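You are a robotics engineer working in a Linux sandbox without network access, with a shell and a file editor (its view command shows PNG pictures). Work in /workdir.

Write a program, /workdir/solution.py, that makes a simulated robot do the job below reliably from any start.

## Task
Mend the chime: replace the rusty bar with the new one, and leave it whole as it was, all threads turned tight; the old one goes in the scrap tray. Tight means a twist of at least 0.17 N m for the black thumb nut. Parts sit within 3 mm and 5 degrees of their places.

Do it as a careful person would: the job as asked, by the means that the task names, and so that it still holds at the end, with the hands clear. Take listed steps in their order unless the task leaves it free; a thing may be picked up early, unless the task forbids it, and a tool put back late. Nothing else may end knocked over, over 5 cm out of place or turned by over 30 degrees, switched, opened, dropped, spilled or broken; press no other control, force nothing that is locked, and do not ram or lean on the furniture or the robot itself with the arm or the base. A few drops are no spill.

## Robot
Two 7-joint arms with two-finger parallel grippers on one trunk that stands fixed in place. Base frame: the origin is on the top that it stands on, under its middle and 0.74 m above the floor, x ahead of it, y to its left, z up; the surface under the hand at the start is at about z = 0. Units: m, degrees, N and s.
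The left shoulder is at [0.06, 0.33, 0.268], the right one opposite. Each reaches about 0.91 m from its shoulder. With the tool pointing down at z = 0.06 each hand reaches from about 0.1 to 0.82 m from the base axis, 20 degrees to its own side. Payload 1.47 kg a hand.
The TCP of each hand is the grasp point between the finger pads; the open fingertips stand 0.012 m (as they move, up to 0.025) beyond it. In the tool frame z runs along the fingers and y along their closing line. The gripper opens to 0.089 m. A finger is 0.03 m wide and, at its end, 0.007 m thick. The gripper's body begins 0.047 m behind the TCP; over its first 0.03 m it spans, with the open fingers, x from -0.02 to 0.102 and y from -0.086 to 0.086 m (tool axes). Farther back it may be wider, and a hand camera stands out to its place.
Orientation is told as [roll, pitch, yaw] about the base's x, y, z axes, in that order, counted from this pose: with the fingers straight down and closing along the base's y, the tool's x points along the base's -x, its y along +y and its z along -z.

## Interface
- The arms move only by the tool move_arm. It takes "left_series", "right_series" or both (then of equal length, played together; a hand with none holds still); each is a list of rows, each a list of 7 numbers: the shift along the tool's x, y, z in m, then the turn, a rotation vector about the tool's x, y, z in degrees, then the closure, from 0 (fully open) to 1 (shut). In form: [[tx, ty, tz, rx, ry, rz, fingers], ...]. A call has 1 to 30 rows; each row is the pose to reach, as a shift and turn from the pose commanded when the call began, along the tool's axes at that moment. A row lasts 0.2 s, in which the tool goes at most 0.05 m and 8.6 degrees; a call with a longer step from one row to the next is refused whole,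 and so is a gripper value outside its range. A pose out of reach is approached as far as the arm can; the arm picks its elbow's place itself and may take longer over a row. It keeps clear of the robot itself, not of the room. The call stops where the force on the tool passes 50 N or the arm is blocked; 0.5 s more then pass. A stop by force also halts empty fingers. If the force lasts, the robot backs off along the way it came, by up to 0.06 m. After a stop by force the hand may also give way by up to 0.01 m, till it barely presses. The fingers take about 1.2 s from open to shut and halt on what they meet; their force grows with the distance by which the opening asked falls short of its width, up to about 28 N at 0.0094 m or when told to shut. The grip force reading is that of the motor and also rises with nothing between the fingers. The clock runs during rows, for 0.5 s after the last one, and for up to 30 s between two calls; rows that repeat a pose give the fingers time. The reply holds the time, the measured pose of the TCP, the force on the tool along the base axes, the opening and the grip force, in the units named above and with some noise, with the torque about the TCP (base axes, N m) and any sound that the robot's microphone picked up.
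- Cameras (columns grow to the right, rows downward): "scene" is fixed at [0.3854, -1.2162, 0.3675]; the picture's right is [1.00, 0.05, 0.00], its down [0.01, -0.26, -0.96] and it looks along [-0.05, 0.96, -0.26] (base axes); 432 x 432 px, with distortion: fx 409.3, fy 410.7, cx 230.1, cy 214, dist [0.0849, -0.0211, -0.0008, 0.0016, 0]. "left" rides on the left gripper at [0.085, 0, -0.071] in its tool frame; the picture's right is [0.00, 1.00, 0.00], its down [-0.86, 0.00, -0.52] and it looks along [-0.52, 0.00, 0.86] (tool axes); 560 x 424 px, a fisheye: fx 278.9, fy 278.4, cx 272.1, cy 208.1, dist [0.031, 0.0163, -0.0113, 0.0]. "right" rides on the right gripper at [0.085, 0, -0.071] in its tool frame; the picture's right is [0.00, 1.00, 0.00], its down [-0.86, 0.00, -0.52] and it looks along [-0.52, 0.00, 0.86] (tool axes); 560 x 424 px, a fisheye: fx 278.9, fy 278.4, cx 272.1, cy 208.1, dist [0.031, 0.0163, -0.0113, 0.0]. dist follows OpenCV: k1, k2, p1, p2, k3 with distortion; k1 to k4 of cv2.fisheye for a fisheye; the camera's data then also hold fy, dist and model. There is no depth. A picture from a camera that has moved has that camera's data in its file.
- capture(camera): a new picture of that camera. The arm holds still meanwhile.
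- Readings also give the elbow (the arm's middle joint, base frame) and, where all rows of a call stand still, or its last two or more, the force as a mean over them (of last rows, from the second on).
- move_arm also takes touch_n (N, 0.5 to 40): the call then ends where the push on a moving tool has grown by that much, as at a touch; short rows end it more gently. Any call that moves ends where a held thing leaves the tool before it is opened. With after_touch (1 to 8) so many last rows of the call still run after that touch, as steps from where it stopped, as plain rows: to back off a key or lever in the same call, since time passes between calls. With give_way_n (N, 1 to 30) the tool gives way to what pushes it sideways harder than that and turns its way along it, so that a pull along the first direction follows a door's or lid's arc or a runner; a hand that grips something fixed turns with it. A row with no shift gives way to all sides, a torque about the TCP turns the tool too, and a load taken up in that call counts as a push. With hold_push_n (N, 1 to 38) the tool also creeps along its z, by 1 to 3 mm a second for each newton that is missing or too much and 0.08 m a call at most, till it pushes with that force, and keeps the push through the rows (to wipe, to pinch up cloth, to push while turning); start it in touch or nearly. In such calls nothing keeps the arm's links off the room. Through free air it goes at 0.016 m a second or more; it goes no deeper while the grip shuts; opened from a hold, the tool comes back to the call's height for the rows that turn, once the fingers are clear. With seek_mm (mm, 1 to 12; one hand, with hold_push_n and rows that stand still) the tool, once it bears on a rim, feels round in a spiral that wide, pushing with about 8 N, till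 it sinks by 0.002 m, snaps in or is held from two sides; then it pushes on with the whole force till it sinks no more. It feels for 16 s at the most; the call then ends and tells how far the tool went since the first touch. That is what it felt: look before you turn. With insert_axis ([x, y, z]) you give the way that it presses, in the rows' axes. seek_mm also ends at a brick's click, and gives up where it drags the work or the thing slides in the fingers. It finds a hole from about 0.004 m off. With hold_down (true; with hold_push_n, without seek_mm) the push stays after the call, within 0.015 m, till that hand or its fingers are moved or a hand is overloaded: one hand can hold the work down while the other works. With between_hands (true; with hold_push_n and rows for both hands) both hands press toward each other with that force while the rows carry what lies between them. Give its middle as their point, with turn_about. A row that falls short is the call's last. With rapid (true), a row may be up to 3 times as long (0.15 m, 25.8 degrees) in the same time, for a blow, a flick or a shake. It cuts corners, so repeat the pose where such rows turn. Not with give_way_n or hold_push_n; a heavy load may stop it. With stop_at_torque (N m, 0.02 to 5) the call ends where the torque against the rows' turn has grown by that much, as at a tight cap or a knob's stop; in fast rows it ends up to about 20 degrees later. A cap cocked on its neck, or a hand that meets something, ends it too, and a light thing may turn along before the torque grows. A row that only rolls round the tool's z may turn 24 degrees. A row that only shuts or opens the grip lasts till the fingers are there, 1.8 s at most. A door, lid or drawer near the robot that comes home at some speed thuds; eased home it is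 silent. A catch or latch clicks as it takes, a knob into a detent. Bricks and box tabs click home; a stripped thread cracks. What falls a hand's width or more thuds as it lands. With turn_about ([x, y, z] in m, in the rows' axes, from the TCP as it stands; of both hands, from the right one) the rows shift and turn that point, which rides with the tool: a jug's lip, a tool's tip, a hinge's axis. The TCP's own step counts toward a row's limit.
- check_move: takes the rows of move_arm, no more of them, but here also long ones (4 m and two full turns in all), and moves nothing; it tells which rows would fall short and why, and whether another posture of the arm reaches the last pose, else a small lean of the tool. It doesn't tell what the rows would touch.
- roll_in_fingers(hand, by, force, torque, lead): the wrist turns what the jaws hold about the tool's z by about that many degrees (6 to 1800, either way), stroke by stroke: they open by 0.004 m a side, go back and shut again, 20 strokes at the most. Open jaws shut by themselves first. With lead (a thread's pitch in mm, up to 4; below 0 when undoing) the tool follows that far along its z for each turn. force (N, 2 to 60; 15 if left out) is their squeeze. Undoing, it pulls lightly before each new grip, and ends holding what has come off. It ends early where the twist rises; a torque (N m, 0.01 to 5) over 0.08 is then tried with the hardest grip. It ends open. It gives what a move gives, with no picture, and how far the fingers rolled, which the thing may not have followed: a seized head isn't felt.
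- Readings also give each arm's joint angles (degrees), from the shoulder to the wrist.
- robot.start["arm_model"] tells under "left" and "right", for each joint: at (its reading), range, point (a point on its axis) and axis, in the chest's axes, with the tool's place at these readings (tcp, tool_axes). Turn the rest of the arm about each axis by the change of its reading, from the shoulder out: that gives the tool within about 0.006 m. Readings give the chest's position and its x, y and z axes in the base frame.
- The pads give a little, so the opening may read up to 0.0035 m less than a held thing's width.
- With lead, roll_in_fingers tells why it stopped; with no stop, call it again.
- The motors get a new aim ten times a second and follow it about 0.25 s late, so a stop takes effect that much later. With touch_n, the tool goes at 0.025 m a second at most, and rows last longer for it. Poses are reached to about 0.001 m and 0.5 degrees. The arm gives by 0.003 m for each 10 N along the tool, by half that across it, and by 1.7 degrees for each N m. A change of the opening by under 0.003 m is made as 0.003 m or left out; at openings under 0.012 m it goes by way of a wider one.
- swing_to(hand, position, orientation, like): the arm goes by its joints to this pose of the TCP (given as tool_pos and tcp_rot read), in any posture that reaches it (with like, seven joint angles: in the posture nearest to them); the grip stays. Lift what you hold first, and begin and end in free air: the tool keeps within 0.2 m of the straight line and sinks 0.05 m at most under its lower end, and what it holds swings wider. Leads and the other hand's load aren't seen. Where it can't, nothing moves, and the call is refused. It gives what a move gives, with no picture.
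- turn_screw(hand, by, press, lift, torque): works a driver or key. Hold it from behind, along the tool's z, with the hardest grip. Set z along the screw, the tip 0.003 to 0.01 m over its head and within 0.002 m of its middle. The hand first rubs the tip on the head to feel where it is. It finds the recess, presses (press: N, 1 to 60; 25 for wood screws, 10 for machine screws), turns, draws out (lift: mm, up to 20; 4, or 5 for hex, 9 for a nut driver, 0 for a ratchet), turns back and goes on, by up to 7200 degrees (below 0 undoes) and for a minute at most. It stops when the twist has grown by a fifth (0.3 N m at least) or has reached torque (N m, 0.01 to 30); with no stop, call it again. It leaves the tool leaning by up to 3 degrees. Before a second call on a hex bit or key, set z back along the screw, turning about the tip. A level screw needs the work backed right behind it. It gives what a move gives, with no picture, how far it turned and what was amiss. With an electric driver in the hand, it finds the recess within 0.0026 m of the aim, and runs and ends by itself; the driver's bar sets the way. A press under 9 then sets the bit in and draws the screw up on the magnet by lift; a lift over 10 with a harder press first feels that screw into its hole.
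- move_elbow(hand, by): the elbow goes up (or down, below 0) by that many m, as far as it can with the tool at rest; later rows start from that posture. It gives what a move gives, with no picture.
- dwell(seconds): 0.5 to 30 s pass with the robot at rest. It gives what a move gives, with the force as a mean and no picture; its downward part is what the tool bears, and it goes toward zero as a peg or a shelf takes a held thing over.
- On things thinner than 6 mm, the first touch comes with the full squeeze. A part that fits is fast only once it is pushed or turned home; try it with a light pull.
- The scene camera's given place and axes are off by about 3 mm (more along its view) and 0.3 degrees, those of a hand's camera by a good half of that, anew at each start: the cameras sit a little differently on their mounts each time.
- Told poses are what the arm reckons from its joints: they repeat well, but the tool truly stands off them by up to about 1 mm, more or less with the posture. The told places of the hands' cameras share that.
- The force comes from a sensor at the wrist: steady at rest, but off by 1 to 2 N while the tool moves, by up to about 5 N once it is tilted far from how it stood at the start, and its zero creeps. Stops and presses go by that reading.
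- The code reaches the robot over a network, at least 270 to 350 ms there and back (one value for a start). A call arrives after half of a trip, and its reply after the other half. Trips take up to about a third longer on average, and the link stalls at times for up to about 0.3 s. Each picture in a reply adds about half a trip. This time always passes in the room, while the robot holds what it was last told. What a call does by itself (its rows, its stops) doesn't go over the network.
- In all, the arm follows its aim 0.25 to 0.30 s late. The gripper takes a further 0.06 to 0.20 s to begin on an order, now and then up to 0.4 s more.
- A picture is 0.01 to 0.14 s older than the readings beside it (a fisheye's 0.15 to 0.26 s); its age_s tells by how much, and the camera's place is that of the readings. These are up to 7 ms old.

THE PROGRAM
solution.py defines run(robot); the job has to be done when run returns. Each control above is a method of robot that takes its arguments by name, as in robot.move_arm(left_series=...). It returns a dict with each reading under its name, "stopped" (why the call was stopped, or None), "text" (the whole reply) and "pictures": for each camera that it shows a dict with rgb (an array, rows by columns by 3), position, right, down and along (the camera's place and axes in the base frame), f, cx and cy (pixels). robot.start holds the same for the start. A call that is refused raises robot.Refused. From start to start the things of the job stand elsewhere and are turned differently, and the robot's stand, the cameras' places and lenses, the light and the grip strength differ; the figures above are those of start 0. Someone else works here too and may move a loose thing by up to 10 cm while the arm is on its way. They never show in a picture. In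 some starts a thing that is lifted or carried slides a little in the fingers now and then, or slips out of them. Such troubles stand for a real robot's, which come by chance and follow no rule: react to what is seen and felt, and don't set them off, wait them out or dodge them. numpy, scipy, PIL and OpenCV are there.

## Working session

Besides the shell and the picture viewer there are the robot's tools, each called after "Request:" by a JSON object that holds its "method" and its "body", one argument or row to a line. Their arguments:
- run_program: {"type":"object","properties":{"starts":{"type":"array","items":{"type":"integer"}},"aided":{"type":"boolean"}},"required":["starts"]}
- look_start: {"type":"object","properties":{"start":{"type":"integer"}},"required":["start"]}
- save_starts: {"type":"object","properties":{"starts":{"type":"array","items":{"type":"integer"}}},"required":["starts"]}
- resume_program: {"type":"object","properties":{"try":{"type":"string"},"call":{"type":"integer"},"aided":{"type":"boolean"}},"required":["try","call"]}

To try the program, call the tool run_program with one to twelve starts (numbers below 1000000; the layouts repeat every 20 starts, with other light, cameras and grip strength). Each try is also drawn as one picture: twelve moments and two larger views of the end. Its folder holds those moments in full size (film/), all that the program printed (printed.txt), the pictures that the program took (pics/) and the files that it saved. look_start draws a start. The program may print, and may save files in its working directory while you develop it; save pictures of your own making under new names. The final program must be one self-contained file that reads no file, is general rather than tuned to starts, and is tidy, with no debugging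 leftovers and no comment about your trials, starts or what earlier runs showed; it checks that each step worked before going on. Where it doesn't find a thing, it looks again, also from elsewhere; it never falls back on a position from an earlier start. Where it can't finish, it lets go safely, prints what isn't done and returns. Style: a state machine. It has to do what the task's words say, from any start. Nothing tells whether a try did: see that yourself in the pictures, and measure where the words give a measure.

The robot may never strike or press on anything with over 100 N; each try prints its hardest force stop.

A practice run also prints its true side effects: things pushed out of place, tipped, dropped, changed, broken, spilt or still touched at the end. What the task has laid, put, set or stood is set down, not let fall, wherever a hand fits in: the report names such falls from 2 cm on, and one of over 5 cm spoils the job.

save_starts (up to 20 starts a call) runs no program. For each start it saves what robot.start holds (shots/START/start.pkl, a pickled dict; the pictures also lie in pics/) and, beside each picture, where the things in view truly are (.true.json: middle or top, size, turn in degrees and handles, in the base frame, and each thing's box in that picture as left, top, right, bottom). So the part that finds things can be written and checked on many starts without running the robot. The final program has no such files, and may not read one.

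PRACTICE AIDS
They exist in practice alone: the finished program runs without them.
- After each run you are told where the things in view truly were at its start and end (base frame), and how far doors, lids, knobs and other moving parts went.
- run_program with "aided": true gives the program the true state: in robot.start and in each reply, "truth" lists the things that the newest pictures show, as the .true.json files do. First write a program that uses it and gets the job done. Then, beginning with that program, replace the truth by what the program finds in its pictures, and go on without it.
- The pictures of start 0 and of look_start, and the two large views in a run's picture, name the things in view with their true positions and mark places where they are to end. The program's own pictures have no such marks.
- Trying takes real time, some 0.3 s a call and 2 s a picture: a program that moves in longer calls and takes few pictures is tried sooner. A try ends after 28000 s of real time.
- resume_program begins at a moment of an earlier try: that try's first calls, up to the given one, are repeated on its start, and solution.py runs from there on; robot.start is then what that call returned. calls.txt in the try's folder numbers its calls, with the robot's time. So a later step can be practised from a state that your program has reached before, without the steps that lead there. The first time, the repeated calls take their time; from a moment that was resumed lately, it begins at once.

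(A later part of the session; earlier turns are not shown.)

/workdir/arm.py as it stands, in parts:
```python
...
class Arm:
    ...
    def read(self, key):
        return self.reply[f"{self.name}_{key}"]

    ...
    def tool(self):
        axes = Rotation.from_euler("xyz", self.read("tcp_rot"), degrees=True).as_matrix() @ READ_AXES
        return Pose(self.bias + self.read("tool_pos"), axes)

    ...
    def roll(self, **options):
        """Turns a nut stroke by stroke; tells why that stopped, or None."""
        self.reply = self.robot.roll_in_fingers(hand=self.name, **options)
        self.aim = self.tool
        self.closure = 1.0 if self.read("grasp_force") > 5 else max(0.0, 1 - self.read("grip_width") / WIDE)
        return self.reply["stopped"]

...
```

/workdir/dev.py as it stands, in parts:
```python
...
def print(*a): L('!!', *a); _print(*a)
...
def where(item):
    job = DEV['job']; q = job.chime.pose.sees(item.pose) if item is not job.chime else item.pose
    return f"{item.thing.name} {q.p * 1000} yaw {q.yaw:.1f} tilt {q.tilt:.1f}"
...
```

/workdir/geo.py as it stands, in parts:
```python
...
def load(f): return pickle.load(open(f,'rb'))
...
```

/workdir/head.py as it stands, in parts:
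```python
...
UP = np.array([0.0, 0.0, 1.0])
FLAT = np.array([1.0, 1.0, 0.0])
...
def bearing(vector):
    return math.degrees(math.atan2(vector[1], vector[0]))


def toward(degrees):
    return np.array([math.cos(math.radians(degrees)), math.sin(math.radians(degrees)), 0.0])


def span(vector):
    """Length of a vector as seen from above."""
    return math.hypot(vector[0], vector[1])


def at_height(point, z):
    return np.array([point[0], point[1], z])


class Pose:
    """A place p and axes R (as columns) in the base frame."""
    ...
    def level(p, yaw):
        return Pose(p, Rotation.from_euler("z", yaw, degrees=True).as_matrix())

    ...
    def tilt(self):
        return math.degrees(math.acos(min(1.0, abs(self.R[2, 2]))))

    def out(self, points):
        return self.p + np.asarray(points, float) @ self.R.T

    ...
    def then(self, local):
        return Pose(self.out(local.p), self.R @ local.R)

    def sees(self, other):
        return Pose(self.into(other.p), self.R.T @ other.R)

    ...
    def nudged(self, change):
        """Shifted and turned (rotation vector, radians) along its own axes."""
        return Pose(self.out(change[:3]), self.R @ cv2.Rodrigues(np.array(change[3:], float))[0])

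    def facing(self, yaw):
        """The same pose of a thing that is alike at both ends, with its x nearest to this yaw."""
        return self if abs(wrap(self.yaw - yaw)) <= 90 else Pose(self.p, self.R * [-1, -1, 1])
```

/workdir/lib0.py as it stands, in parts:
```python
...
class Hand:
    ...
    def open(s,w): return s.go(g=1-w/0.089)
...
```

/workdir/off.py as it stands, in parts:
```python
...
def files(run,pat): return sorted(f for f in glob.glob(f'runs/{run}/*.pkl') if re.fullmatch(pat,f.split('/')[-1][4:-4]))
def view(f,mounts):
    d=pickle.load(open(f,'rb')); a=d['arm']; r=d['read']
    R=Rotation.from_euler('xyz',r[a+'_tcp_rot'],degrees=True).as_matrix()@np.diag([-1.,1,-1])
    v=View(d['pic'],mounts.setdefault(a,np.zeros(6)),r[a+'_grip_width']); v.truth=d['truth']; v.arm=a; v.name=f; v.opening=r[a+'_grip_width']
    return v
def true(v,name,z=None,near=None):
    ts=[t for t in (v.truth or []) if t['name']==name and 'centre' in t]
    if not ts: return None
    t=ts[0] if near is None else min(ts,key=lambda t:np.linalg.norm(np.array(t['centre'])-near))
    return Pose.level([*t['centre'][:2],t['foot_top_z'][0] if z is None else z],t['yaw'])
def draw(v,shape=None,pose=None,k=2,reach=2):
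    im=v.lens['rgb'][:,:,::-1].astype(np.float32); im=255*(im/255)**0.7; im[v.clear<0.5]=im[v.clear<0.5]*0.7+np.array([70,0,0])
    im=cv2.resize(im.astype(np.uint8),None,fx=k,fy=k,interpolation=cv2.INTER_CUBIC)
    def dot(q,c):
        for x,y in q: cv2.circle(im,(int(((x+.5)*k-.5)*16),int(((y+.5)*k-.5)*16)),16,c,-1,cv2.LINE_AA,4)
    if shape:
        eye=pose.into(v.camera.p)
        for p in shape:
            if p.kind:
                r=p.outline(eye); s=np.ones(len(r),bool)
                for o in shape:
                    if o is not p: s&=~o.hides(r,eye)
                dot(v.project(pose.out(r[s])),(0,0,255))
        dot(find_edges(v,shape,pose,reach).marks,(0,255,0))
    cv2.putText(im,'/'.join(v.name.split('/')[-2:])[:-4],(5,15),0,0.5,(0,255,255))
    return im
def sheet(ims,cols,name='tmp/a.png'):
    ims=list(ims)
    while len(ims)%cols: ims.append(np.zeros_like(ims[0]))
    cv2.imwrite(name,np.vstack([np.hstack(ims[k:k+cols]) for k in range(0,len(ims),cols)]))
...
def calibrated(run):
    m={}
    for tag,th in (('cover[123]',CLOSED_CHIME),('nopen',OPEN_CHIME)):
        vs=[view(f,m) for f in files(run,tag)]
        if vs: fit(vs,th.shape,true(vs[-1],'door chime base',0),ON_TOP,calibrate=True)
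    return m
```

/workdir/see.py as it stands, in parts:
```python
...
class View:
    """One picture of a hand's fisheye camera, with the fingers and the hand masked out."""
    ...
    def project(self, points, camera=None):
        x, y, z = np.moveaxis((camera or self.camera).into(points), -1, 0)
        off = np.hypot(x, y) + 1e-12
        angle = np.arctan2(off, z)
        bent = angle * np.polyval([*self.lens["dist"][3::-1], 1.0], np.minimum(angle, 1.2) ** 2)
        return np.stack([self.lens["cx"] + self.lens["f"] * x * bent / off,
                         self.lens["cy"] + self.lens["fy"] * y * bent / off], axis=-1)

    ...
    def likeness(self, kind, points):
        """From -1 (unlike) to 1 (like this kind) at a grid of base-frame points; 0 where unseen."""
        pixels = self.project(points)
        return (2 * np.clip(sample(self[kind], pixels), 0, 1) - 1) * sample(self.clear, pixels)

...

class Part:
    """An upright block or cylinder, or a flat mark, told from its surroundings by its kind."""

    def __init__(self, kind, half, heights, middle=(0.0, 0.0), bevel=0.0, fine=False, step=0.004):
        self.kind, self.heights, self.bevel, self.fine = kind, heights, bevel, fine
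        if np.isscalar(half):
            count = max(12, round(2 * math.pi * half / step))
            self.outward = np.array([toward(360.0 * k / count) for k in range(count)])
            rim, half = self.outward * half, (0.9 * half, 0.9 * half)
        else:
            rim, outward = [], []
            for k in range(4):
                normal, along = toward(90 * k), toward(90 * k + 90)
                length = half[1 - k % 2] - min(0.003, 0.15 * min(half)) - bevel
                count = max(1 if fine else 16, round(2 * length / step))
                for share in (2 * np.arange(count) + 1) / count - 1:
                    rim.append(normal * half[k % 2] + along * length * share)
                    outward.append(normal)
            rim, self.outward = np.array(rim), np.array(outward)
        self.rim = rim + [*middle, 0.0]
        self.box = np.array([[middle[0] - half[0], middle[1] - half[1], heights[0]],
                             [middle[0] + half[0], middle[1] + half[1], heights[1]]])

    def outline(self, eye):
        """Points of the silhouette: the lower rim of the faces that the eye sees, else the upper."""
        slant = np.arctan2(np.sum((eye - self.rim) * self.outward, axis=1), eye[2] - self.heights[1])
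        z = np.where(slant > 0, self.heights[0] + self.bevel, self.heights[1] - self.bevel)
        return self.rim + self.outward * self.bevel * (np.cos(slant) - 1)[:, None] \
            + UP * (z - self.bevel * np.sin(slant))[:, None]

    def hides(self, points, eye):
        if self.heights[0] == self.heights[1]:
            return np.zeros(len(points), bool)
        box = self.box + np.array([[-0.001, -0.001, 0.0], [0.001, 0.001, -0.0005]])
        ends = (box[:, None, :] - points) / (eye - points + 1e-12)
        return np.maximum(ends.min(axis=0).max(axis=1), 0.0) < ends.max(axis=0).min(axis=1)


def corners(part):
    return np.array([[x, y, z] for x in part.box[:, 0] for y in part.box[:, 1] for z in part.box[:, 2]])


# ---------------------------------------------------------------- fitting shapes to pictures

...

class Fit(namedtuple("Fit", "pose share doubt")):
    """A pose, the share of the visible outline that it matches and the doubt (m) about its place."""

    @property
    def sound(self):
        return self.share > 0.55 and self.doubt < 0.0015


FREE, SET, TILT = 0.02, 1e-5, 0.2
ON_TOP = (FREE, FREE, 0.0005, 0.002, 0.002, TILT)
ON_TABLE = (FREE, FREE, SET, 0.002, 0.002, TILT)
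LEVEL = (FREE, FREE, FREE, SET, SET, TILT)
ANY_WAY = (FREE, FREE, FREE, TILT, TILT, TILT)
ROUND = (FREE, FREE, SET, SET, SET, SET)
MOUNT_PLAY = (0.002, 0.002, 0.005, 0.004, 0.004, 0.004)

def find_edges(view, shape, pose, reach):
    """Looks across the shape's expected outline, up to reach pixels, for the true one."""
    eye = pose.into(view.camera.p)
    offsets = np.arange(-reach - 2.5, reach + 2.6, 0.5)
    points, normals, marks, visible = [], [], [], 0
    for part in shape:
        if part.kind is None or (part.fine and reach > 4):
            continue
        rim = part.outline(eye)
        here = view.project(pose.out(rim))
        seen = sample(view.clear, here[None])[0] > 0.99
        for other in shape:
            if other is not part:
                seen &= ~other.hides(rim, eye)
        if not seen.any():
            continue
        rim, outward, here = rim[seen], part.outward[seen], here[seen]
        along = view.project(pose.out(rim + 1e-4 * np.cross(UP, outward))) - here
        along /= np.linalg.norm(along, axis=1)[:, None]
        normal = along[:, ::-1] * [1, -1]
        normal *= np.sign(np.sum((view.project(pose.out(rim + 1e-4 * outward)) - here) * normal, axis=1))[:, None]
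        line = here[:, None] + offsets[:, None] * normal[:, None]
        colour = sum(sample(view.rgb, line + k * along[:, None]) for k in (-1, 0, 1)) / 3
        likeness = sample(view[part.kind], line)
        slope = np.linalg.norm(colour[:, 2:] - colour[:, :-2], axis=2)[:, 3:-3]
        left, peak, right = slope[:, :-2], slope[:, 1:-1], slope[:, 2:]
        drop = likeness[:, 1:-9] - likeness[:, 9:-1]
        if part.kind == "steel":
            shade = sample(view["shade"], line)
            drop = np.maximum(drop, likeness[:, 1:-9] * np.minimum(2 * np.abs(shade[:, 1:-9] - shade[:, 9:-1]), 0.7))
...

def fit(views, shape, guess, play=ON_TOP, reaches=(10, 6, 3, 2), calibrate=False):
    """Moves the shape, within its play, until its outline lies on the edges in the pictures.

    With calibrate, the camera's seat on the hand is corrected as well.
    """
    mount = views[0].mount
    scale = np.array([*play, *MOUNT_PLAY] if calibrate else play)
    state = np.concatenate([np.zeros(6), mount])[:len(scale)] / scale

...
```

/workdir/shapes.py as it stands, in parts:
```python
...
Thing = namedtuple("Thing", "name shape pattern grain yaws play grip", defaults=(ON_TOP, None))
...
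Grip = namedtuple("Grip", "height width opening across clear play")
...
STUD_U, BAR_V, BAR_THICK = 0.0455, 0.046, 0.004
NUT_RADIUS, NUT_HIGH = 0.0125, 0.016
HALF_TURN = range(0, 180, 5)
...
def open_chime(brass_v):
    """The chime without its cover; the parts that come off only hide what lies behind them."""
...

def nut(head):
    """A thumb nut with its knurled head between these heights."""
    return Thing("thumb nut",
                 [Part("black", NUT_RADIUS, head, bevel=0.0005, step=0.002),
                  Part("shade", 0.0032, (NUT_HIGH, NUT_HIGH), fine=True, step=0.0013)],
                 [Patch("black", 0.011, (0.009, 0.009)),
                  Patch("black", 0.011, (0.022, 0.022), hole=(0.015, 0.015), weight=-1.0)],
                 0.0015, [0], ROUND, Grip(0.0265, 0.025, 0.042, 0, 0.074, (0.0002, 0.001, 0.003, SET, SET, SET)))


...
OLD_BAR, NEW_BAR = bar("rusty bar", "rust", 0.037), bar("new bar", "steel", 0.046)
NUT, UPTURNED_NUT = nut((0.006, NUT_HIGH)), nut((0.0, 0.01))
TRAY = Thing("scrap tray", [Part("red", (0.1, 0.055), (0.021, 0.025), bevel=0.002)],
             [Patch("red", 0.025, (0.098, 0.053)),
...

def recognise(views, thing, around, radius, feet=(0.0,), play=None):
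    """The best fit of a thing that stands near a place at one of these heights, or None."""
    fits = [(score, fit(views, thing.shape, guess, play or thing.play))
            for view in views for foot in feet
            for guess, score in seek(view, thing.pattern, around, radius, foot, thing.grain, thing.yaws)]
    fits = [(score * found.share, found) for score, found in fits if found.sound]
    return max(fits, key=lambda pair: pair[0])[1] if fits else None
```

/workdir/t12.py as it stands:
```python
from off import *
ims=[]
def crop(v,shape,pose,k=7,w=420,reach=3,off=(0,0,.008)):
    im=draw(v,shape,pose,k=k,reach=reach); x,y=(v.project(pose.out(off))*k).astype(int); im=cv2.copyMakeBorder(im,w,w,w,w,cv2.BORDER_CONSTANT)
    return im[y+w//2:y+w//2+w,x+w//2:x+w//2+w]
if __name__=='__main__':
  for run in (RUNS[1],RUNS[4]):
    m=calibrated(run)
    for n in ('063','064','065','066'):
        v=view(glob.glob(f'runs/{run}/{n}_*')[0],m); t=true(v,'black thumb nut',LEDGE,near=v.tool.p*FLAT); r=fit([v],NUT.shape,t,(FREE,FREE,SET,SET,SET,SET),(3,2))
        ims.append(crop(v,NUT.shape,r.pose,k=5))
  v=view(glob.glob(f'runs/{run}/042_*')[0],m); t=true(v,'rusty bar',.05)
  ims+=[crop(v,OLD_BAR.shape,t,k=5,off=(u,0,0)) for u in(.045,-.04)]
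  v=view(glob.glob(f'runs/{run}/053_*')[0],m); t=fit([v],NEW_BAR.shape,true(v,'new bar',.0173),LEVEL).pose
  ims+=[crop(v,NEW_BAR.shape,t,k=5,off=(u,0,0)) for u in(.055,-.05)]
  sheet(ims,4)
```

```bash
cd /workdir && cp -r head.py see.py shapes.py arm.py job.py dev.py vers/ && cat kin.py && sed -n 274,347p runs/027_start0/log.txt | cut -c1-200; python - <<'E'
import pickle
d=pickle.load(open('/workdir/shots/0/start.pkl','rb'))
for j in d['arm_model']['right']['joints'] if 'joints' in d['arm_model']['right'] else d['arm_model']['right'].items(): print(j)
E
```

```text
import numpy as np, pickle
from scipy.spatial.transform import Rotation as Rot
from scipy.optimize import least_squares
from lib0 import rpy, unrpy
S=pickle.load(open('/workdir/shots/0/start.pkl','rb'))
def fk(side,q,pts=False):
    m=S['arm_model'][side]; R=np.eye(3); t=np.zeros(3); P=[]
    for a,p,ax,qi in zip(m['at'],m['point'],m['axis'],q):
        p=np.array(p); ax=np.array(ax); ax=ax/np.linalg.norm(ax)
        P.append(R@p+t+[0,0,0.268])
        Ri=Rot.from_rotvec(ax*np.radians(qi-a)).as_matrix()
        t=R@(p-Ri@p)+t; R=R@Ri
    tcp=R@np.array(m['tcp'])+t+[0,0,0.268]; Rt=R@np.array(m['tool_axes']).T
    return (tcp,Rt,np.array(P)) if pts else (tcp,Rt)
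def ik(side,p,R,q0,j3=0):
    def res(q):
        t,Rt=fk(side,q); return np.r_[(t-p)*1000,Rot.from_matrix(Rt@R.T).as_rotvec(degrees=True),(q[2]-j3)]
    r=least_squares(res,q0); return r.x,r.cost
if __name__=='__main__':
    np.set_printoptions(precision=3,suppress=True)
    for side in ('right','left'):
        print(side,fk(side,[0,0,0,90,0,90,0],True))
    for z in (0.05,0.1,0.2,0.3):
      for r in (0.165,0.212,0.26):
        a=np.radians(38); p=np.array([0.06+r*np.cos(a),-0.33+r*np.sin(a),z])
        q,c=ik('right',p,rpy(0,0,225),[38,-40,0,150,0,60,0]); print(z,r,q.round(0),round(c,3),fk('right',q,True)[2][3])
== start_nut call 248
  . 249 r 790.7 [ -1.1 -44.6 174.7] F [0.3, -0.1, 0.1] Mz 0.03 w 0.0461 J [94, -94, -40, 167, -41, 103, 132] 
  . 250 r 793.1 [229.2 -29.1 175.7] F [-0.1, 0.2, 0.2] Mz 0.03 w 0.0461 J [83, -97, -58, 144, -68, 113, 95] 
  . 251 r 795.2 [227.8 -29.8 361.2] F [0.3, 0.1, -0.1] Mz 0.03 w 0.0461 J [93, -76, -39, 117, -48, 123, 95] 
  . 252 r 798.0 [ 449.4 -209.7  361.1] F [0.0, 0.1, 0.0] Mz 0.03 w 0.0889 J [86, -79, -45, 88, -77, 134, 49] 
  . 253 r 803.4 [ 450.4 -209.3  359.9] F [0.3, 0.1, 0.2] Mz 0.03 w 0.0889 J [-135, 6, 95, 95, -6, 85, 5] 
  . 254 l 806.3 [ -2.6  -1.1 329.9] F [-1.1, 0.0, 0.1] Mz 0.02 w 0.0889 J [46, 17, 33, 80, -9, 84, 33] 
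  . 255 l 808.2 [ -2.8  -1.5 174.7] F [-1.8, -0.3, -0.1] Mz 0.05 w 0.0889 J [45, 21, 31, 101, -12, 60, 35] 
  . 256 l 810.0 [123.7  31.6 173.8] F [-1.4, -0.1, 0.0] Mz 0.04 w 0.0889 J [49, 42, 25, 67, -18, 73, 28] 
 #72 sight True [1.0] thumb nut [125.4  33.2  18.1] yaw 0.3 tilt 0.0 err [ 0.1 -0.6  0.5] yaw -58.7 truetilt 0
  . 258 l 812.4 [122.5  30.7 174.2] F [-1.4, -0.1, 0.1] Mz 0.04 w 0.0418 J [49, 42, 25, 68, -18, 73, 28] 
  . 259 l 814.1 [123.5  31.4  83.8] F [-1.3, -0.2, 0.1] Mz 0.04 w 0.0418 J [49, 47, 23, 74, -19, 61, 30] 
 #73 sight True [0.87] thumb nut [125.2  33.1  18.1] yaw 0.0 tilt 0.0 err [-0.1 -0.5  0.5] yaw -59.1 truetilt 0
  . 261 l 815.9 [122.5  30.9  74.5] F [-1.1, -0.1, -0.1] Mz 0.03 w 0.0418 J [49, 48, 23, 75, -20, 60, 30] 
  . 262 l 817.2 [124.6  33.1  73.6] F [-1.1, -0.1, 0.2] Mz 0.03 w 0.0418 J [49, 48, 23, 75, -20, 60, 30] 
  * 263 l 819.5 [124.8  32.8  44.1] F [-1.2, -0.2, -0.1] Mz 0.04 w 0.0418 J [49, 50, 22, 75, -20, 57, 30] {'touch_n': 4}
 #74 sight True [0.87] thumb nut [125.6  33.2  18.1] yaw 0.0 tilt 0.0 err [ 0.3 -0.7  0.5] yaw -59.1 truetilt 0
  . 265 l 821.8 [124.8  32.7  44.4] F [-1.2, -0.4, 0.3] Mz 0.04 w 0.0248 J [49, 50, 22, 75, -20, 57, 30] 
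 #75 held [0.82, 0.8, 0.14] [ 0.5  0.0 26.6] thumb nut [125.6  32.6  18.0] yaw 0.0 tilt 0.9 err [ 0.8 -0.1  0.4] yaw -59.1 truetilt 0
  * 267 l 824.7 [124.4  32.8  56.3] F [-1.3, -0.4, -0.3] Mz 0.03 w 0.0248 J [49, 49, 23, 75, -20, 58, 30] {'touch_n': 7}
  . 268 l 826.6 [124.7  32.3 100.1] F [-1.0, -0.2, -0.2] Mz 0.03 w 0.0248 J [49, 46, 23, 73, -19, 63, 29] 
 #76 held [0.93, 0.93, 0.12] [ 0.5 -0.1 26.5] thumb nut [125.5  32.4  73.3] yaw 0.0 tilt 0.0 err [ 0.7 -0.2  0.7] yaw -59.1 truetilt 0
  . 270 l 829.4 [121.4 -48.1 100.2] F [-1.1, -0.2, -0.4] Mz 0.03 w 0.0248 J [58, 54, 23, 60, -19, 69, 34] 
  . 271 l 830.7 [121.4 -48.1 100.1] F [-0.9, -0.2, -0.3] Mz 0.04 w 0.0248 J [58, 54, 23, 60, -19, 69, 34] 
 #77 held [0.97, 0.95, 0.1] [ 0.5 -0.0 26.6] thumb nut [122.1 -48.4  73.9] yaw -0.5 tilt 0.0 err [ 0.0 -0.8  0.2] yaw -58.5 truetilt 0
  . 273 l 835.7 [-48.2 -46.5 100.0] F [-0.9, -0.2, -0.4] Mz 0.04 w 0.0248 J [74, 21, 5, 111, -3, 47, 155] 
 #78 held [0.97, 0.97, 0.12] [ 0.5 -0.1 26.5] thumb nut [-48.0 -46.5  73.9] yaw 119.2 tilt 0.0 err [ 0.3 -0.1  0.4] yaw -58.9 truetilt 0
 #78 sight True [0.9] chime [ 226.7 -198.0    0.2] yaw -44.9 tilt 0.1 err [ 0.7 -0.0  0.2] yaw 0.1 truetilt 0
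  . 275 l 837.5 [-48.2 -46.7 100.0] F [-0.9, -0.3, -0.1] Mz 0.03 w 0.0248 J [73, 21, 5, 111, -2, 47, 155] 
  . 276 l 838.9 [-46.5 -46.5 101.1] F [-1.0, -0.3, 0.0] Mz 0.03 w 0.0248 J [73, 21, 5, 111, -3, 47, 155] 
  . 277 l 840.2 [-46.0 -46.0  99.7] F [-0.9, -0.4, -0.5] Mz 0.03 w 0.0248 J [73, 21, 5, 110, -2, 47, 155] 
  . 278 l 841.5 [-45.3 -46.9 101.0] F [-1.0, 0.0, -0.1] Mz 0.03 w 0.0248 J [74, 21, 5, 110, -2, 47, 155] 
  . 279 l 842.7 [-45.2 -45.4 100.8] F [-1.2, -0.2, -0.3] Mz 0.04 w 0.0248 J [73, 21, 5, 110, -2, 47, 155] 
  * 280 l 844.4 [-45.3 -45.7  92.4] F [-0.8, 0.0, -0.1] Mz 0.03 w 0.0248 J [73, 22, 5, 111, -3, 46, 155] {'touch_n': 4}
 #79 held [0.97, 0.97, 0.19] [ 0.5 -0.1 26.5] thumb nut [-45.1 -45.3  66.0] yaw 120.0 tilt 0.0 err [-0.1  0.7  0.3] yaw -58.9 truetilt 0
 #79 sight True [0.89] chime [ 226.9 -197.8    0.1] yaw -44.9 tilt 0.1 err [0.9 0.2 0.1] yaw 0.1 truetilt 0
  . 282 l 846.3 [-47.8 -47.3  92.3] F [-1.0, 0.0, -0.3] Mz 0.04 w 0.0248 J [73, 22, 5, 111, -2, 46, 155] 
  . 283 l 847.5 [-46.4 -46.1  91.9] F [-1.1, -0.3, -0.5] Mz 0.03 w 0.0248 J [74, 22, 5, 111, -3, 46, 155] 
  . 284 l 848.9 [-46.7 -45.8  93.3] F [-1.4, -0.2, -0.6] Mz 0.03 w 0.0248 J [74, 22, 5, 111, -3, 46, 155] 
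  . 285 l 850.1 [-45.9 -46.8  92.3] F [-1.1, 0.0, -0.5] Mz 0.03 w 0.0248 J [74, 22, 5, 111, -3, 46, 155] 
  . 286 l 851.4 [-45.1 -45.9  92.1] F [-0.9, -0.1, -0.4] Mz 0.04 w 0.0248 J [73, 22, 5, 111, -2, 46, 155] 
 #80 held [1.0, 1.0, 0.21] [ 0.6 -0.1 26.5] thumb nut [-45.1 -45.9  65.9] yaw 119.9 tilt 0.9 err [-0.3  0.5  1.0] yaw -58.9 truetilt 0
 #80 sight True [0.89] chime [ 226.8 -197.9    0.2] yaw -44.9 tilt 0.1 err [0.8 0.1 0.2] yaw 0.1 truetilt 0
  . 288 l 853.2 [-48.0 -47.3  93.0] F [-0.9, -0.2, -0.1] Mz 0.03 w 0.0248 J [73, 22, 5, 111, -2, 46, 155] 
  . 289 l 854.5 [-46.7 -45.9  91.7] F [-1.3, 0.0, -0.9] Mz 0.03 w 0.0248 J [74, 22, 5, 111, -3, 46, 155] 
  . 290 l 855.8 [-45.9 -46.6  92.9] F [-1.1, -0.1, -0.5] Mz 0.04 w 0.0248 J [74, 22, 5, 111, -3, 46, 155] 
  . 291 l 857.1 [-45.3 -45.9  91.8] F [-1.2, -0.1, -0.4] Mz 0.04 w 0.0248 J [73, 22, 5, 111, -2, 46, 155] 
  . 292 l 858.4 [-45.8 -46.5  92.6] F [-1.0, -0.1, -0.4] Mz 0.04 w 0.0248 J [74, 22, 5, 111, -3, 46, 155] 
 #81 held [1.0, 1.0, 0.19] [ 0.6 -0.1 26.4] thumb nut [-45.8 -46.3  66.5] yaw 119.9 tilt 1.3 err [0.7 0.6 0.8] yaw -58.9 truetilt 0
 #81 sight True [0.89] chime [ 226.9 -197.8    0.2] yaw -44.9 tilt 0.1 err [0.9 0.2 0.2] yaw 0.1 truetilt 0
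  . 294 l 860.3 [-48.0 -46.9  92.4] F [-1.2, -0.1, -0.4] Mz 0.03 w 0.0248 J [74, 22, 5, 111, -3, 46, 155] 
  . 295 l 861.6 [-46.7 -46.7  93.4] F [-1.0, -0.2, -0.5] Mz 0.03 w 0.0248 J [73, 22, 5, 111, -2, 46, 155] 
  . 296 l 862.9 [-45.9 -46.0  92.5] F [-0.8, -0.3, -0.3] Mz 0.03 w 0.0248 J [73, 22, 5, 111, -3, 46, 155] 
  . 297 l 864.2 [-45.0 -46.4  92.4] F [-1.2, -0.4, -0.2] Mz 0.03 w 0.0248 J [73, 22, 5, 111, -3, 46, 155] 
  . 298 l 865.5 [-45.0 -46.7  93.5] F [-1.4, 0.0, -0.4] Mz 0.03 w 0.0248 J [73, 22, 5, 110, -2, 46, 155] 
 #82 held [1.0, 1.0, 0.17] [ 0.6 -0.1 26.4] thumb nut [-45.1 -46.1  67.3] yaw 119.9 tilt 1.1 err [0.5 0.3 0.6] yaw -58.9 truetilt 0
 #82 sight True [0.92] chime [ 227.0 -197.7    0.2] yaw -44.9 tilt 0.1 err [1.0 0.3 0.2] yaw 0.1 truetilt 0
  . 300 l 867.4 [-48.2 -46.8  93.7] F [-0.8, -0.2, -0.4] Mz 0.03 w 0.0248 J [73, 22, 5, 111, -2, 46, 155] 
  . 301 l 868.7 [-46.8 -46.8  93.8] F [-0.8, -0.4, -0.4] Mz 0.02 w 0.0248 J [74, 22, 5, 111, -3, 46, 156] 
  . 302 l 870.0 [-45.2 -46.8  92.9] F [-1.2, -0.1, -0.3] Mz 0.03 w 0.0248 J [73, 22, 5, 111, -3, 46, 155] 
  . 303 l 871.3 [-45.3 -46.8  93.0] F [-1.2, -0.1, -0.3] Mz 0.03 w 0.0248 J [73, 22, 5, 111, -3, 46, 155] 
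  . 304 l 872.5 [-45.8 -45.7  93.8] F [-1.1, -0.5, -0.3] Mz 0.04 w 0.0248 J [73, 22, 5, 111, -2, 46, 155] 
 #83 held [1.0, 1.0, 0.24] [ 0.6 -0.1 26.3] thumb nut [-46.0 -45.7  67.9] yaw 120.0 tilt 1.1 err [0.3 0.4 1.2] yaw -58.9 truetilt 0
 #83 sight True [0.91] chime [ 226.7 -197.9    0.3] yaw -44.9 tilt 0.1 err [0.7 0.1 0.3] yaw 0.1 truetilt 0
  * 306 l 875.4 [-46.0 -45.6  85.8] F [-1.2, 1.4, -0.5] Mz 0.05 w 0.0248 J [73, 23, 5, 111, -2, 45, 155] {'touch_n': 2.5} stopped in row 7 (left hand): TOUCH
  * 307 l 876.7 [-45.8 -45.7  85.8] F [-1.2, 0.1, -0.6] Mz 0.05 w 0.0248 J [73, 23, 5, 111, -2, 45, 155] {'touch_n': 2.5} stopped in row 2 (left hand): TOUCH
 #84 held [0.82, 0.82, 0.2] [ 0.6 -0.2 26.3] thumb nut [-46.2 -45.3  59.8] yaw 120.0 tilt 0.6 err [0.1 0.6 1.2] yaw -58.9 truetilt 0
 #84 sight True [0.84] chime [ 226.7 -197.6    0.4] yaw -45.0 tilt 0.1 err [ 0.7 -0.6  0.4] yaw -0.0 truetilt 0
 lowered [ 0.5  0.1 -1.2] 0.1 0.6
  * 309 l 881.2 [-45.5 -46.1  85.4] F [-0.5, -0.6, 3.1] Mz 0.06 w 0.0248 J [55, 25, 25, 111, -14, 46, 43] {'hold_push_n': 4}
  * 310 l 883.5 [-46.3 -45.4  85.3] F [-1.0, -0.3, 0.4] Mz 0.04 w 0.0248 J [55, 25, 25, 111, -14, 47, 43] {'touch_n': 4} stopped in row 8 (left hand): TOUCH
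  * 311 l 885.2 [-46.3 -45.4  85.3] F [-0.4, 0.7, -0.6] Mz 0.05 w 0.0248 J [55, 25, 25, 111, -14, 47, 43] {'touch_n': 4} stopped in row 4 (left hand): TOUCH
  . 312 l 886.7 [-46.4 -45.9  85.4] F [-1.1, -0.1, -0.1] Mz 0.04 w 0.0356 J [55, 25, 25, 111, -14, 47, 43] 
== run_nut_down call 312
('at', [-71.53, -22.4, 42.62, 129.14, 16.02, 68.43, 142.82])
('range', [[-175.0, 175.0], [-116.0, 118.0], [-175.0, 175.0], [-3.0, 181.0], [-175.0, 175.0], [-95.0, 178.0], [-175.0, 175.0]])
('point', [[0.06, -0.33, 0.0], [0.06, -0.33, 0.0], [0.0246, -0.2241, 0.2709], [0.0697, -0.2467, 0.2856], [0.3583, -0.4386, 0.2296], [0.3583, -0.4386, 0.2296], [0.419, -0.4847, 0.1327]])
('axis', [[0.0, 0.0, 1.0], [0.9485, 0.3169, 0.0], [-0.1208, 0.3614, 0.9245], [0.4996, 0.8269, -0.258], [0.7415, -0.5623, -0.3661], [0.6038, 0.7971, -0.0012], [0.0006, -0.0019, -1.0]])
('slides', [False, False, False, False, False, False, False])
('tcp', [0.419, -0.485, -0.0171])
('tool_axes', [[-1.0, -0.0007, -0.0006], [-0.0007, 1.0, -0.0019], [0.0006, -0.0019, -1.0]])
```

```bash
cd /workdir && python - <<'E'
import re
def sub(path, old, new):
    s=open(path).read(); assert s.count(old)==1,(path,old,s.count(old)); open(path,'w').write(s.replace(old,new))
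sub('head.py','''        return math.degrees(math.acos(min(1.0, abs(self.R[2, 2]))))
''','''        return math.degrees(math.atan2(span(self.R[:, 2]), self.R[2, 2]))
''')
s=open('see.py').read()
a=s.index('class Part:'); b=s.index('# ---------------------------------------------------------------- fitting shapes')
s=s[:a]+'''class Part:
    """An upright block or cylinder, or a flat mark, told from its surroundings by its kind."""

    def __init__(self, kind, half, heights, middle=(0.0, 0.0), bevel=0.0, fine=False, step=0.004):
        self.kind, self.heights, self.bevel, self.fine = kind, heights, bevel, fine
        self.middle, self.round = np.array([*middle, np.mean(heights)]), np.isscalar(half)
        if self.round:
            count = max(12, round(2 * math.pi * half / step))
            self.outward = sides = np.array([toward(360.0 * k / count) for k in range(count)])
            rim = plan = sides * half
        else:
            sides, rim, outward = np.array([toward(90 * k) for k in range(4)]), [], []
            for k, normal in enumerate(sides):
                length = half[1 - k % 2] - min(0.003, 0.15 * min(half)) - bevel
                count = max(1 if fine else 16, round(2 * length / step))
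                for share in (2 * np.arange(count) + 1) / count - 1:
                    rim.append(normal * half[k % 2] + np.cross(UP, normal) * length * share)
                    outward.append(normal)
            self.outward, plan = np.array(outward), (sides + np.roll(sides, 1, axis=0)) * [*half, 0.0]
        self.rim = self.middle * FLAT + rim
        self.corners = np.vstack([plan + at_height(self.middle, z) for z in heights])
        self.faces = np.vstack([sides, UP, -UP])
        self.bounds = (self.corners @ self.faces.T).max(axis=0) + 0.0005 * (1 - 2 * np.abs(self.faces[:, 2]))

    def outline(self, eye):
        """Points of the silhouette as the eye sees it, and the way that it runs at each."""
        side = np.sum((eye - self.rim) * self.outward, axis=1)
        low, high = self.heights[0] + self.bevel, self.heights[1] - self.bevel
        points, ways = [], []
        for z, cap_shows in ((high, eye[2] > high), (low, eye[2] < low)):
            slant = np.arctan2(side, abs(eye[2] - z))[:, None]
            rounded = self.outward * (np.cos(slant) - 1) - UP * np.sign(eye[2] - z) * np.sin(slant)
            points.append((self.rim + UP * z + self.bevel * rounded)[(side > 0) != cap_shows])
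            ways.append(np.cross(UP, self.outward)[(side > 0) != cap_shows])
        if self.round:
            flanks = self.rim[(side > 0) != np.roll(side > 0, 1)]
            for z in np.arange(low + 0.002, high - 0.001, 0.0025):
                points.append(flanks + UP * z)
                ways.append(np.tile(UP, (len(flanks), 1)))
        return np.vstack(points), np.vstack(ways)

    def hides(self, points, eye, behind=0.0):
        """Which points have this part before them, or no more than so far behind them."""
        if self.heights[0] == self.heights[1]:
            return np.zeros(len(points), bool)
        rays = (eye - points) / np.linalg.norm(eye - points, axis=1)[:, None]
        rates = rays @ self.faces.T + 1e-12
        ends = (self.bounds - points @ self.faces.T) / rates
        return np.where(rates < 0, ends, -behind).max(axis=1) < np.where(rates > 0, ends, np.inf).min(axis=1)


def corners(shape):
    return np.vstack([part.corners for part in shape])


'''+s[b:]
open('see.py','w').write(s)
sub('see.py','''class Fit(namedtuple("Fit", "pose share doubt")):
    """A pose, the share of the visible outline that it matches and the doubt (m) about its place."""
''','''class Fit(namedtuple("Fit", "pose matched share doubt")):
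    """A pose, the outline points that it matches, their share and the doubt (m) about its place."""
''')
sub('see.py','''LEVEL = (FREE, FREE, FREE, SET, SET, TILT)
''','')
sub('see.py','''ROUND = (FREE, FREE, SET, SET, SET, SET)
''','')
sub('see.py','''        rim = part.outline(eye)
''','''        rim, ways = part.outline(eye)
''')
sub('see.py','''~other.hides(rim, eye)''','''~other.hides(rim, eye, behind=0.03 * (other.kind == part.kind))''')
sub('see.py','''        rim, outward, here = rim[seen], part.outward[seen], here[seen]
        along = view.project(pose.out(rim + 1e-4 * np.cross(UP, outward))) - here
''','''        rim, here = rim[seen], here[seen]
        along = view.project(pose.out(rim + 1e-4 * ways[seen])) - here
''')
sub('see.py','''        normal *= np.sign(np.sum((view.project(pose.out(rim + 1e-4 * outward)) - here) * normal, axis=1))[:, None]
''','''        outward = view.project(pose.out(rim + 0.01 * (rim - part.middle))) - here
        normal *= np.sign(np.sum(outward * normal, axis=1))[:, None]
''')
s=open('see.py').read()
a=s.index('def fit(')
s=s[:a]+'''def fit(views, shape, guess, play=ON_TOP, reaches=(10, 6, 3, 2), axes=np.eye(3), calibrate=False):
    """Moves the shape, within its play along these axes, until its outline lies on the edges seen.

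    With calibrate, the camera's seat on the hand is corrected as well.
    """
    mount, frame = views[0].mount, Pose(guess.p, axes)
    attitude = frame.sees(guess)
    scale = np.array([*play, *MOUNT_PLAY] if calibrate else play)
    state = np.concatenate([np.zeros(6), mount])[:len(scale)] / scale

    def placed(state):
        return frame.nudged((state * scale)[:6]).then(attitude)

    def misses(state):
        pose, seat = placed(state), (state * scale)[6:] if calibrate else mount
        return np.concatenate([
            np.sum((e.view.project(pose.out(e.points), e.view.told.nudged(seat)) - e.marks) * e.normals, axis=1)
            for e in edges])

    for reach in reaches:
        edges = [find_edges(view, shape, placed(state), reach) for view in views]
        for width in (reach / 2, reach / 3, reach / 4, reach / 4):
            miss = misses(state)
            slopes = np.column_stack([(misses(state + 1e-3 * unit) - miss) / 1e-3
                                      for unit in np.eye(len(state))])
            weight = 1 / (1 + (miss / width) ** 2) ** 2
            stiffness = slopes.T @ (slopes * weight[:, None]) + np.eye(len(state))
            state = state - np.linalg.solve(stiffness, slopes.T @ (weight * miss) + state)
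        if calibrate:
            mount[:] = (state * scale)[6:]
    spread = np.linalg.inv(stiffness)[:2, :2] * np.outer(scale[:2], scale[:2])
    matched = np.sum(np.abs(misses(state)) < 1.0)
    return Fit(placed(state), matched, matched / max(1, sum(e.visible for e in edges)),
               math.sqrt(np.linalg.eigvalsh(spread)[-1]))


class Patch(namedtuple("Patch", "kind z half middle hole weight", defaults=((0.0, 0.0), (0.0, 0.0), 1.0))):
    """A level rectangle, less its hole, that shows a kind of surface (or, weighted below 0, does not)."""

    def holds(self, plan):
        off = np.abs(plan - self.middle)
        return (off < self.half).all(axis=-1) & ~(off < self.hole).all(axis=-1)

    def points(self):
        shares = np.arange(300)[:, None] * [0.7548777, 0.5698403] % 1
        plan = (2 * shares - 1) * self.half + self.middle
        return np.insert(plan[self.holds(plan)][:120], 2, self.z, axis=1)


def seek(views, pattern, around, radius, foot=0.0, grain=0.003, yaws=range(0, 180, 5), count=3):
    """The level poses near a place at which a pattern of coloured patches matches best."""
    size = max(np.hypot(*np.add(patch.half, np.abs(patch.middle))) for patch in pattern)
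    inner, border = round(radius / grain), math.ceil(size / grain)
    line = np.arange(-inner - border, inner + border + 1) * grain
    grid = np.dstack([*np.meshgrid(line, line), np.zeros((len(line),) * 2)]) + at_height(around, foot)
    plans = [np.mean([view.likeness(patch.kind, grid + UP * patch.z) for view in views], axis=0)
             for patch in pattern]
    stencil = np.dstack(np.meshgrid(line[inner:-inner], line[inner:-inner]))
    scores = np.zeros((len(yaws), 2 * inner + 1, 2 * inner + 1))
    for score, yaw in zip(scores, yaws):
        for patch, plan in zip(pattern, plans):
            inside = patch.holds(stencil @ Pose.level(UP, yaw).R[:2, :2]).astype(np.float32)
            score += patch.weight * cv2.matchTemplate(plan, inside, cv2.TM_CCORR) / inside.sum()
    scores /= sum(abs(patch.weight) for patch in pattern)
    found, apart = [], max(2, round(0.02 / grain))
    for _ in range(count):
        turn, row, column = np.unravel_index(scores.argmax(), scores.shape)
        if scores[turn, row, column] < 0.35:
            break
        found.append((Pose.level(grid[row + border, column + border], yaws[turn]), scores[turn, row, column]))
        scores[:, max(0, row - apart):row + apart + 1, max(0, column - apart):column + apart + 1] = -1
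    return found


def climb(views, pattern, guess, spread):
    """Shifts and tilts a pattern from a guess to where it matches best (the cross-entropy method)."""
    random, samples = np.random.default_rng(0), [patch.points() for patch in pattern]
    middle, scatter = np.zeros(6), np.diag(spread) ** 2
    for _ in range(16):
        changes = random.multivariate_normal(middle, scatter, 150)
        turns = Rotation.from_rotvec(-changes[:, 3:]).as_matrix()
        scores = sum(patch.weight * view.likeness(patch.kind, guess.out(points @ turns + changes[:, None, :3]))
                     .mean(axis=1) for patch, points in zip(pattern, samples) for view in views)
        best = changes[np.argsort(scores)[-20:]]
        middle, scatter = best.mean(axis=0), 0.7 * np.cov(best.T) + 0.3 * scatter
    return guess.nudged(middle)
'''
open('see.py','w').write(s)

s=open('shapes.py').read()
a=s.index('def nut(head)'); b=s.index('BOARD = ')
s=s[:a]+s[b:]
s=s.replace('''NUT, UPTURNED_NUT = nut((0.006, NUT_HIGH)), nut((0.0, 0.01))
''','''NUT = Thing("thumb nut",
            [Part("black", NUT_RADIUS, (0.006, 0.016), bevel=0.0005, step=0.002),
             Part("black", 0.0085, (0.0, 0.007), bevel=0.0005, step=0.002),
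             *(Part("shade", 0.0032, (z, z), fine=True, step=0.0013) for z in (0.0, 0.016))],
            [Patch("black", NUT_HEAD, (0.009, 0.009)),
             Patch("black", NUT_HEAD, (0.022, 0.022), hole=(0.015, 0.015), weight=-1.0)],
            0.0015, [0], ON_TABLE, Grip(0.0265, 0.025, 0.042, 0, 0.074, (0.0002, 0.001, 0.003, SET, SET, SET)))
''').replace('NUT_RADIUS, NUT_HIGH = 0.0125, 0.016','NUT_RADIUS, NUT_HEAD = 0.0125, 0.011')
a=s.index('def recognise')
s=s[:a]+'''def recognise(views, thing, around, radius, foot=0.0):
    """The best fit of a thing that stands level near a place at this height, or None."""
    fits = [(score, fit(views, thing.shape, guess, thing.play)) for view in views
            for guess, score in seek([view], thing.pattern, around, radius, foot, thing.grain, thing.yaws)]
    fits = [(score * found.share, found) for score, found in fits if found.sound]
    return max(fits, key=lambda pair: pair[0])[1] if fits else None


def nut_attitudes(level):
    """The ways in which a nut may lie whose head is where that of this level one is."""
    for tilt in (0, 180, 25, 56, 90, 135):
        for way in range(0, 360, 45) if tilt % 180 else [0]:
            axes = Rotation.from_euler("yz", [tilt, way], degrees=True).as_matrix()
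            yield Pose(level.p + NUT_HEAD * (UP - axes[:, 2]), axes)


def locate(views, thing, around, radius):
    """The best fit of a thing that lies near a place at any height and tilt, or None."""
    seeds = [seed for foot in np.arange(0.0, 0.07, 0.012)
             for seed in seek(views, thing.pattern, around, radius, foot, thing.grain, thing.yaws)]
    fits, tried = [], []
    for guess, _ in sorted(seeds, key=lambda seed: -seed[1]):
        if len(tried) < 3 and all(np.linalg.norm(guess.p - other.p) > 0.02 for other in tried):
            tried.append(guess)
            if thing is NUT:
                guesses = nut_attitudes(climb(views, thing.pattern, guess, (0.004, 0.004, 0.008, SET, SET, SET)))
                guess = max((fit(views, thing.shape, guess, ANY_WAY, (5, 3)) for guess in guesses),
                            key=lambda found: found.matched).pose
            else:
                guess = climb(views, thing.pattern, guess, (0.01, 0.006, 0.012, 0.3, 0.2, 0.1))
            fits.append(fit(views, thing.shape, guess, ANY_WAY, (3, 2) if thing is NUT else (12, 6, 3, 2)))
    return max((found for found in fits if found.sound), key=lambda found: found.matched, default=None)
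'''
open('shapes.py','w').write(s)
s=open('off.py').read()
s=s.replace("r=p.outline(eye); s=","r=p.outline(eye)[0]; s=").replace("s&=~o.hides(r,eye)","s&=~o.hides(r,eye,0.03*(o.kind==p.kind))")
s=s.replace("v=View(d['pic'],mounts.setdefault(a,np.zeros(6))","v=View(d['pic'],d['mount'] if mounts is None else mounts.setdefault(a,np.zeros(6))").replace("def view(f,mounts):","def view(f,mounts=None):")
open('off.py','w').write(s)
E
cat > t20.py <<'E'
from off import *
from t12 import crop
import time
# lost bar
vs=[view(glob.glob(f'runs/027_start19/{n:03d}_*.pkl')[0]) for n in (59,61,62)]
t=true(vs[0],'rusty bar'); t0=time.time(); r=locate(vs,OLD_BAR,t.p+[.02,.03,0],.15); print(time.time()-t0, r[1:], (r.pose.p-t.p)*1e3, r.pose.tilt)
# upturned nut
m=calibrated('023_start14')
vs=[view(f,m) for f in ['runs/023_start14/081_drop.pkl']+files('024_start14','.*')[:7]]
for v in vs: print(v.name, v.tool.p, [ (t['centre'],t['tilt']) for t in v.truth if 'nut' in t['name']])
E
python t20.py; python -c "import scipy,cv2,numpy;print(scipy.__version__,cv2.__version__,numpy.__version__)"
```

```text
0.8054327964782715 (np.int64(252), np.float64(0.9130434782608695), 0.00017420471411936324) [ 0.63 -0.11 -1.42] 2.152263809540551
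runs/023_start14/081_drop.pkl [ 0.22 -0.26  0.17] [([0.128, -0.16, 0.062], 0), ([0.273, -0.261, 0.026], 180), ([0.194, -0.095, 0.062], 0), ([0.257, -0.16, 0.062], 0)]
runs/024_start14/000_flipped.pkl [ 0.27 -0.26  0.11] [([0.128, -0.16, 0.062], 0), ([0.273, -0.261, 0.026], 180), ([0.194, -0.095, 0.062], 0)]
runs/024_start14/001_held.pkl [ 0.27 -0.26  0.05] [([0.273, -0.261, 0.026], 180)]
runs/024_start14/002_held.pkl [ 0.19 -0.22  0.1 ] [([0.128, -0.16, 0.062], 0), ([0.19, -0.224, 0.082], 180), ([0.194, -0.095, 0.062], 0), ([0.257, -0.16, 0.062], 0)]
runs/024_start14/003_held.pkl [ 0.19 -0.22  0.09] [([0.128, -0.16, 0.062], 0), ([0.191, -0.224, 0.074], 180), ([0.194, -0.095, 0.062], 0), ([0.257, -0.16, 0.062], 0)]
runs/024_start14/004_on.pkl [ 0.19 -0.22  0.08] [([0.128, -0.16, 0.062], 0), ([0.191, -0.225, 0.063], 180), ([0.194, -0.095, 0.062], 0), ([0.257, -0.16, 0.062], 0)]
runs/024_start14/005_started.pkl [ 0.19 -0.23  0.08] [([0.128, -0.16, 0.062], 0), ([0.191, -0.225, 0.063], 180), ([0.257, -0.16, 0.062], 0)]
runs/024_start14/006_tugged.pkl [ 0.19 -0.22  0.09] [([0.128, -0.16, 0.062], 0), ([0.191, -0.225, 0.066], 180), ([0.194, -0.095, 0.062], 0), ([0.257, -0.16, 0.062], 0)]
1.16.1 4.12.0 2.3.5
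```

```bash
cd /workdir && cat > t21.py <<'E'
from off import *
import re
old={}
for f in ('head','see','shapes'): exec(open(f'vers/{f}.py').read(),old)
res=defaultdict(list)
for run in ('027_start0','027_start6','027_start14'):
    for l in open(f'runs/{run}/log.txt'):
        m=re.match(r' #(\d+) (held|sight|on stud) .*?(thumb nut|chime|rusty bar|new bar|cover|scrap tray)',l)
        if not m: continue
        f=glob.glob(f'runs/{run}/{int(m[1]):03d}_*.pkl')[0]
        v=view(f); name={'thumb nut':'black thumb nut','chime':'door chime base','cover':'chime cover'}.get(m[3],m[3])
        t=true(v,name,near=v.tool.p)
        if t is None: continue
        key={'thumb nut':'NUT','chime':'CLOSED_CHIME','rusty bar':'OLD_BAR','new bar':'NEW_BAR','cover':'COVER','scrap tray':'TRAY'}[m[3]]
        a,b=globals()[key],old[key]
        if key=='CLOSED_CHIME' and int(m[1])>26:
            a,b=open_chime(BAR_V),old['open_chime'](BAR_V); t=t.facing(bearing(t.p))
        play=(FREE,FREE,.003,SET,SET,TILT) if m[2]!='sight' else ON_TABLE
        d=pickle.load(open(f,'rb')); vo=old['View'](d['pic'],d['mount'],v.opening)
        r=fit([v],a.shape,t,play); ro=old['fit']([vo],b.shape,old['Pose'](t.p,t.R),play)
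        res[m[2],m[3]].append([r.share,ro.share,*(r.pose.p-t.p)*1e3,*(ro.pose.p-t.p)*1e3,np.linalg.norm(r.pose.p-ro.pose.p)*1e3])
for k,a in res.items():
    a=np.array(a); print(k,len(a),'share',a[:,:2].mean(0),a[:,:2].min(0),'rms new',np.sqrt((a[:,2:5]**2).mean(0)),'old',np.sqrt((a[:,5:8]**2).mean(0)),'maxdiff %.2f'%a[:,8].max())
E
python t21.py; cat > t22.py <<'E'
from off import *
from t12 import crop
ims=[]
for run,ns in (('027_start0',(75,76,79,74)),('027_start6',(40,41,43,44))):
  for n in ns:
    v=view(glob.glob(f'runs/{run}/{n:03d}_*')[0]); t=true(v,'black thumb nut',near=v.tool.p)
    r=fit([v],NUT.shape,t,(FREE,FREE,.003,SET,SET,SET),(6,3,2)); print(r[1:])
    v.lens['rgb']=np.clip(v.lens['rgb'].astype(float)*1.6,0,255).astype(np.uint8)
    ims.append(crop(v,NUT.shape,r.pose,k=5,w=380,reach=2))
sheet(ims,4)
E
python t22.py
```

```text
('sight', 'chime') 120 share [0.79 0.8 ] [0.13 0.16] rms new [0.93 0.98 0.  ] old [1.03 1.12 0.  ] maxdiff 7.81
('sight', 'cover') 33 share [0.89 0.89] [0.63 0.63] rms new [0.56 1.09 0.  ] old [0.56 1.09 0.  ] maxdiff 0.02
('held', 'cover') 52 share [0.92 0.92] [0.84 0.84] rms new [0.48 1.15 0.56] old [0.48 1.15 0.56] maxdiff 0.01
('sight', 'rusty bar') 15 share [0.92 0.92] [0.71 0.71] rms new [0.53 0.96 0.  ] old [0.53 0.96 0.  ] maxdiff 0.00
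('on stud', 'thumb nut') 30 share [0.91 0.9 ] [0.78 0.76] rms new [0.77 0.59 1.45] old [0.67 0.57 1.32] maxdiff 0.56
('held', 'thumb nut') 84 share [0.89 0.92] [0.63 0.71] rms new [0.67 0.8  1.09] old [0.73 0.96 1.25] maxdiff 1.07
('sight', 'thumb nut') 24 share [0.88 0.89] [0.59 0.69] rms new [0.51 0.44 0.  ] old [0.44 0.41 0.  ] maxdiff 0.75
('sight', 'scrap tray') 12 share [0.95 0.95] [0.82 0.82] rms new [0.69 1.25 0.  ] old [0.69 1.25 0.  ] maxdiff 0.02
('held', 'rusty bar') 18 share [0.98 0.98] [0.81 0.81] rms new [0.44 1.13 0.51] old [0.44 1.13 0.51] maxdiff 0.01
('sight', 'new bar') 12 share [0.96 0.96] [0.83 0.83] rms new [0.65 1.13 0.  ] old [0.65 1.13 0.  ] maxdiff 0.00
('held', 'new bar') 20 share [0.89 0.89] [0.76 0.76] rms new [0.46 1.   0.54] old [0.46 1.   0.54] maxdiff 0.00
(np.int64(26), np.float64(0.7027027027027027), 0.0009612929058092516)
(np.int64(32), np.float64(0.8648648648648649), 0.0008187019461420344)
(np.int64(35), np.float64(0.9459459459459459), 0.0008708955212309116)
(np.int64(51), np.float64(0.8947368421052632), 0.0006687976325691168)
(np.int64(34), np.float64(0.8947368421052632), 0.000707286143669139)
(np.int64(33), np.float64(0.868421052631579), 0.0007644368361330813)
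(np.int64(34), np.float64(0.8947368421052632), 0.0007636363657059275)
(np.int64(32), np.float64(0.8421052631578947), 0.0007521266240981292)
```

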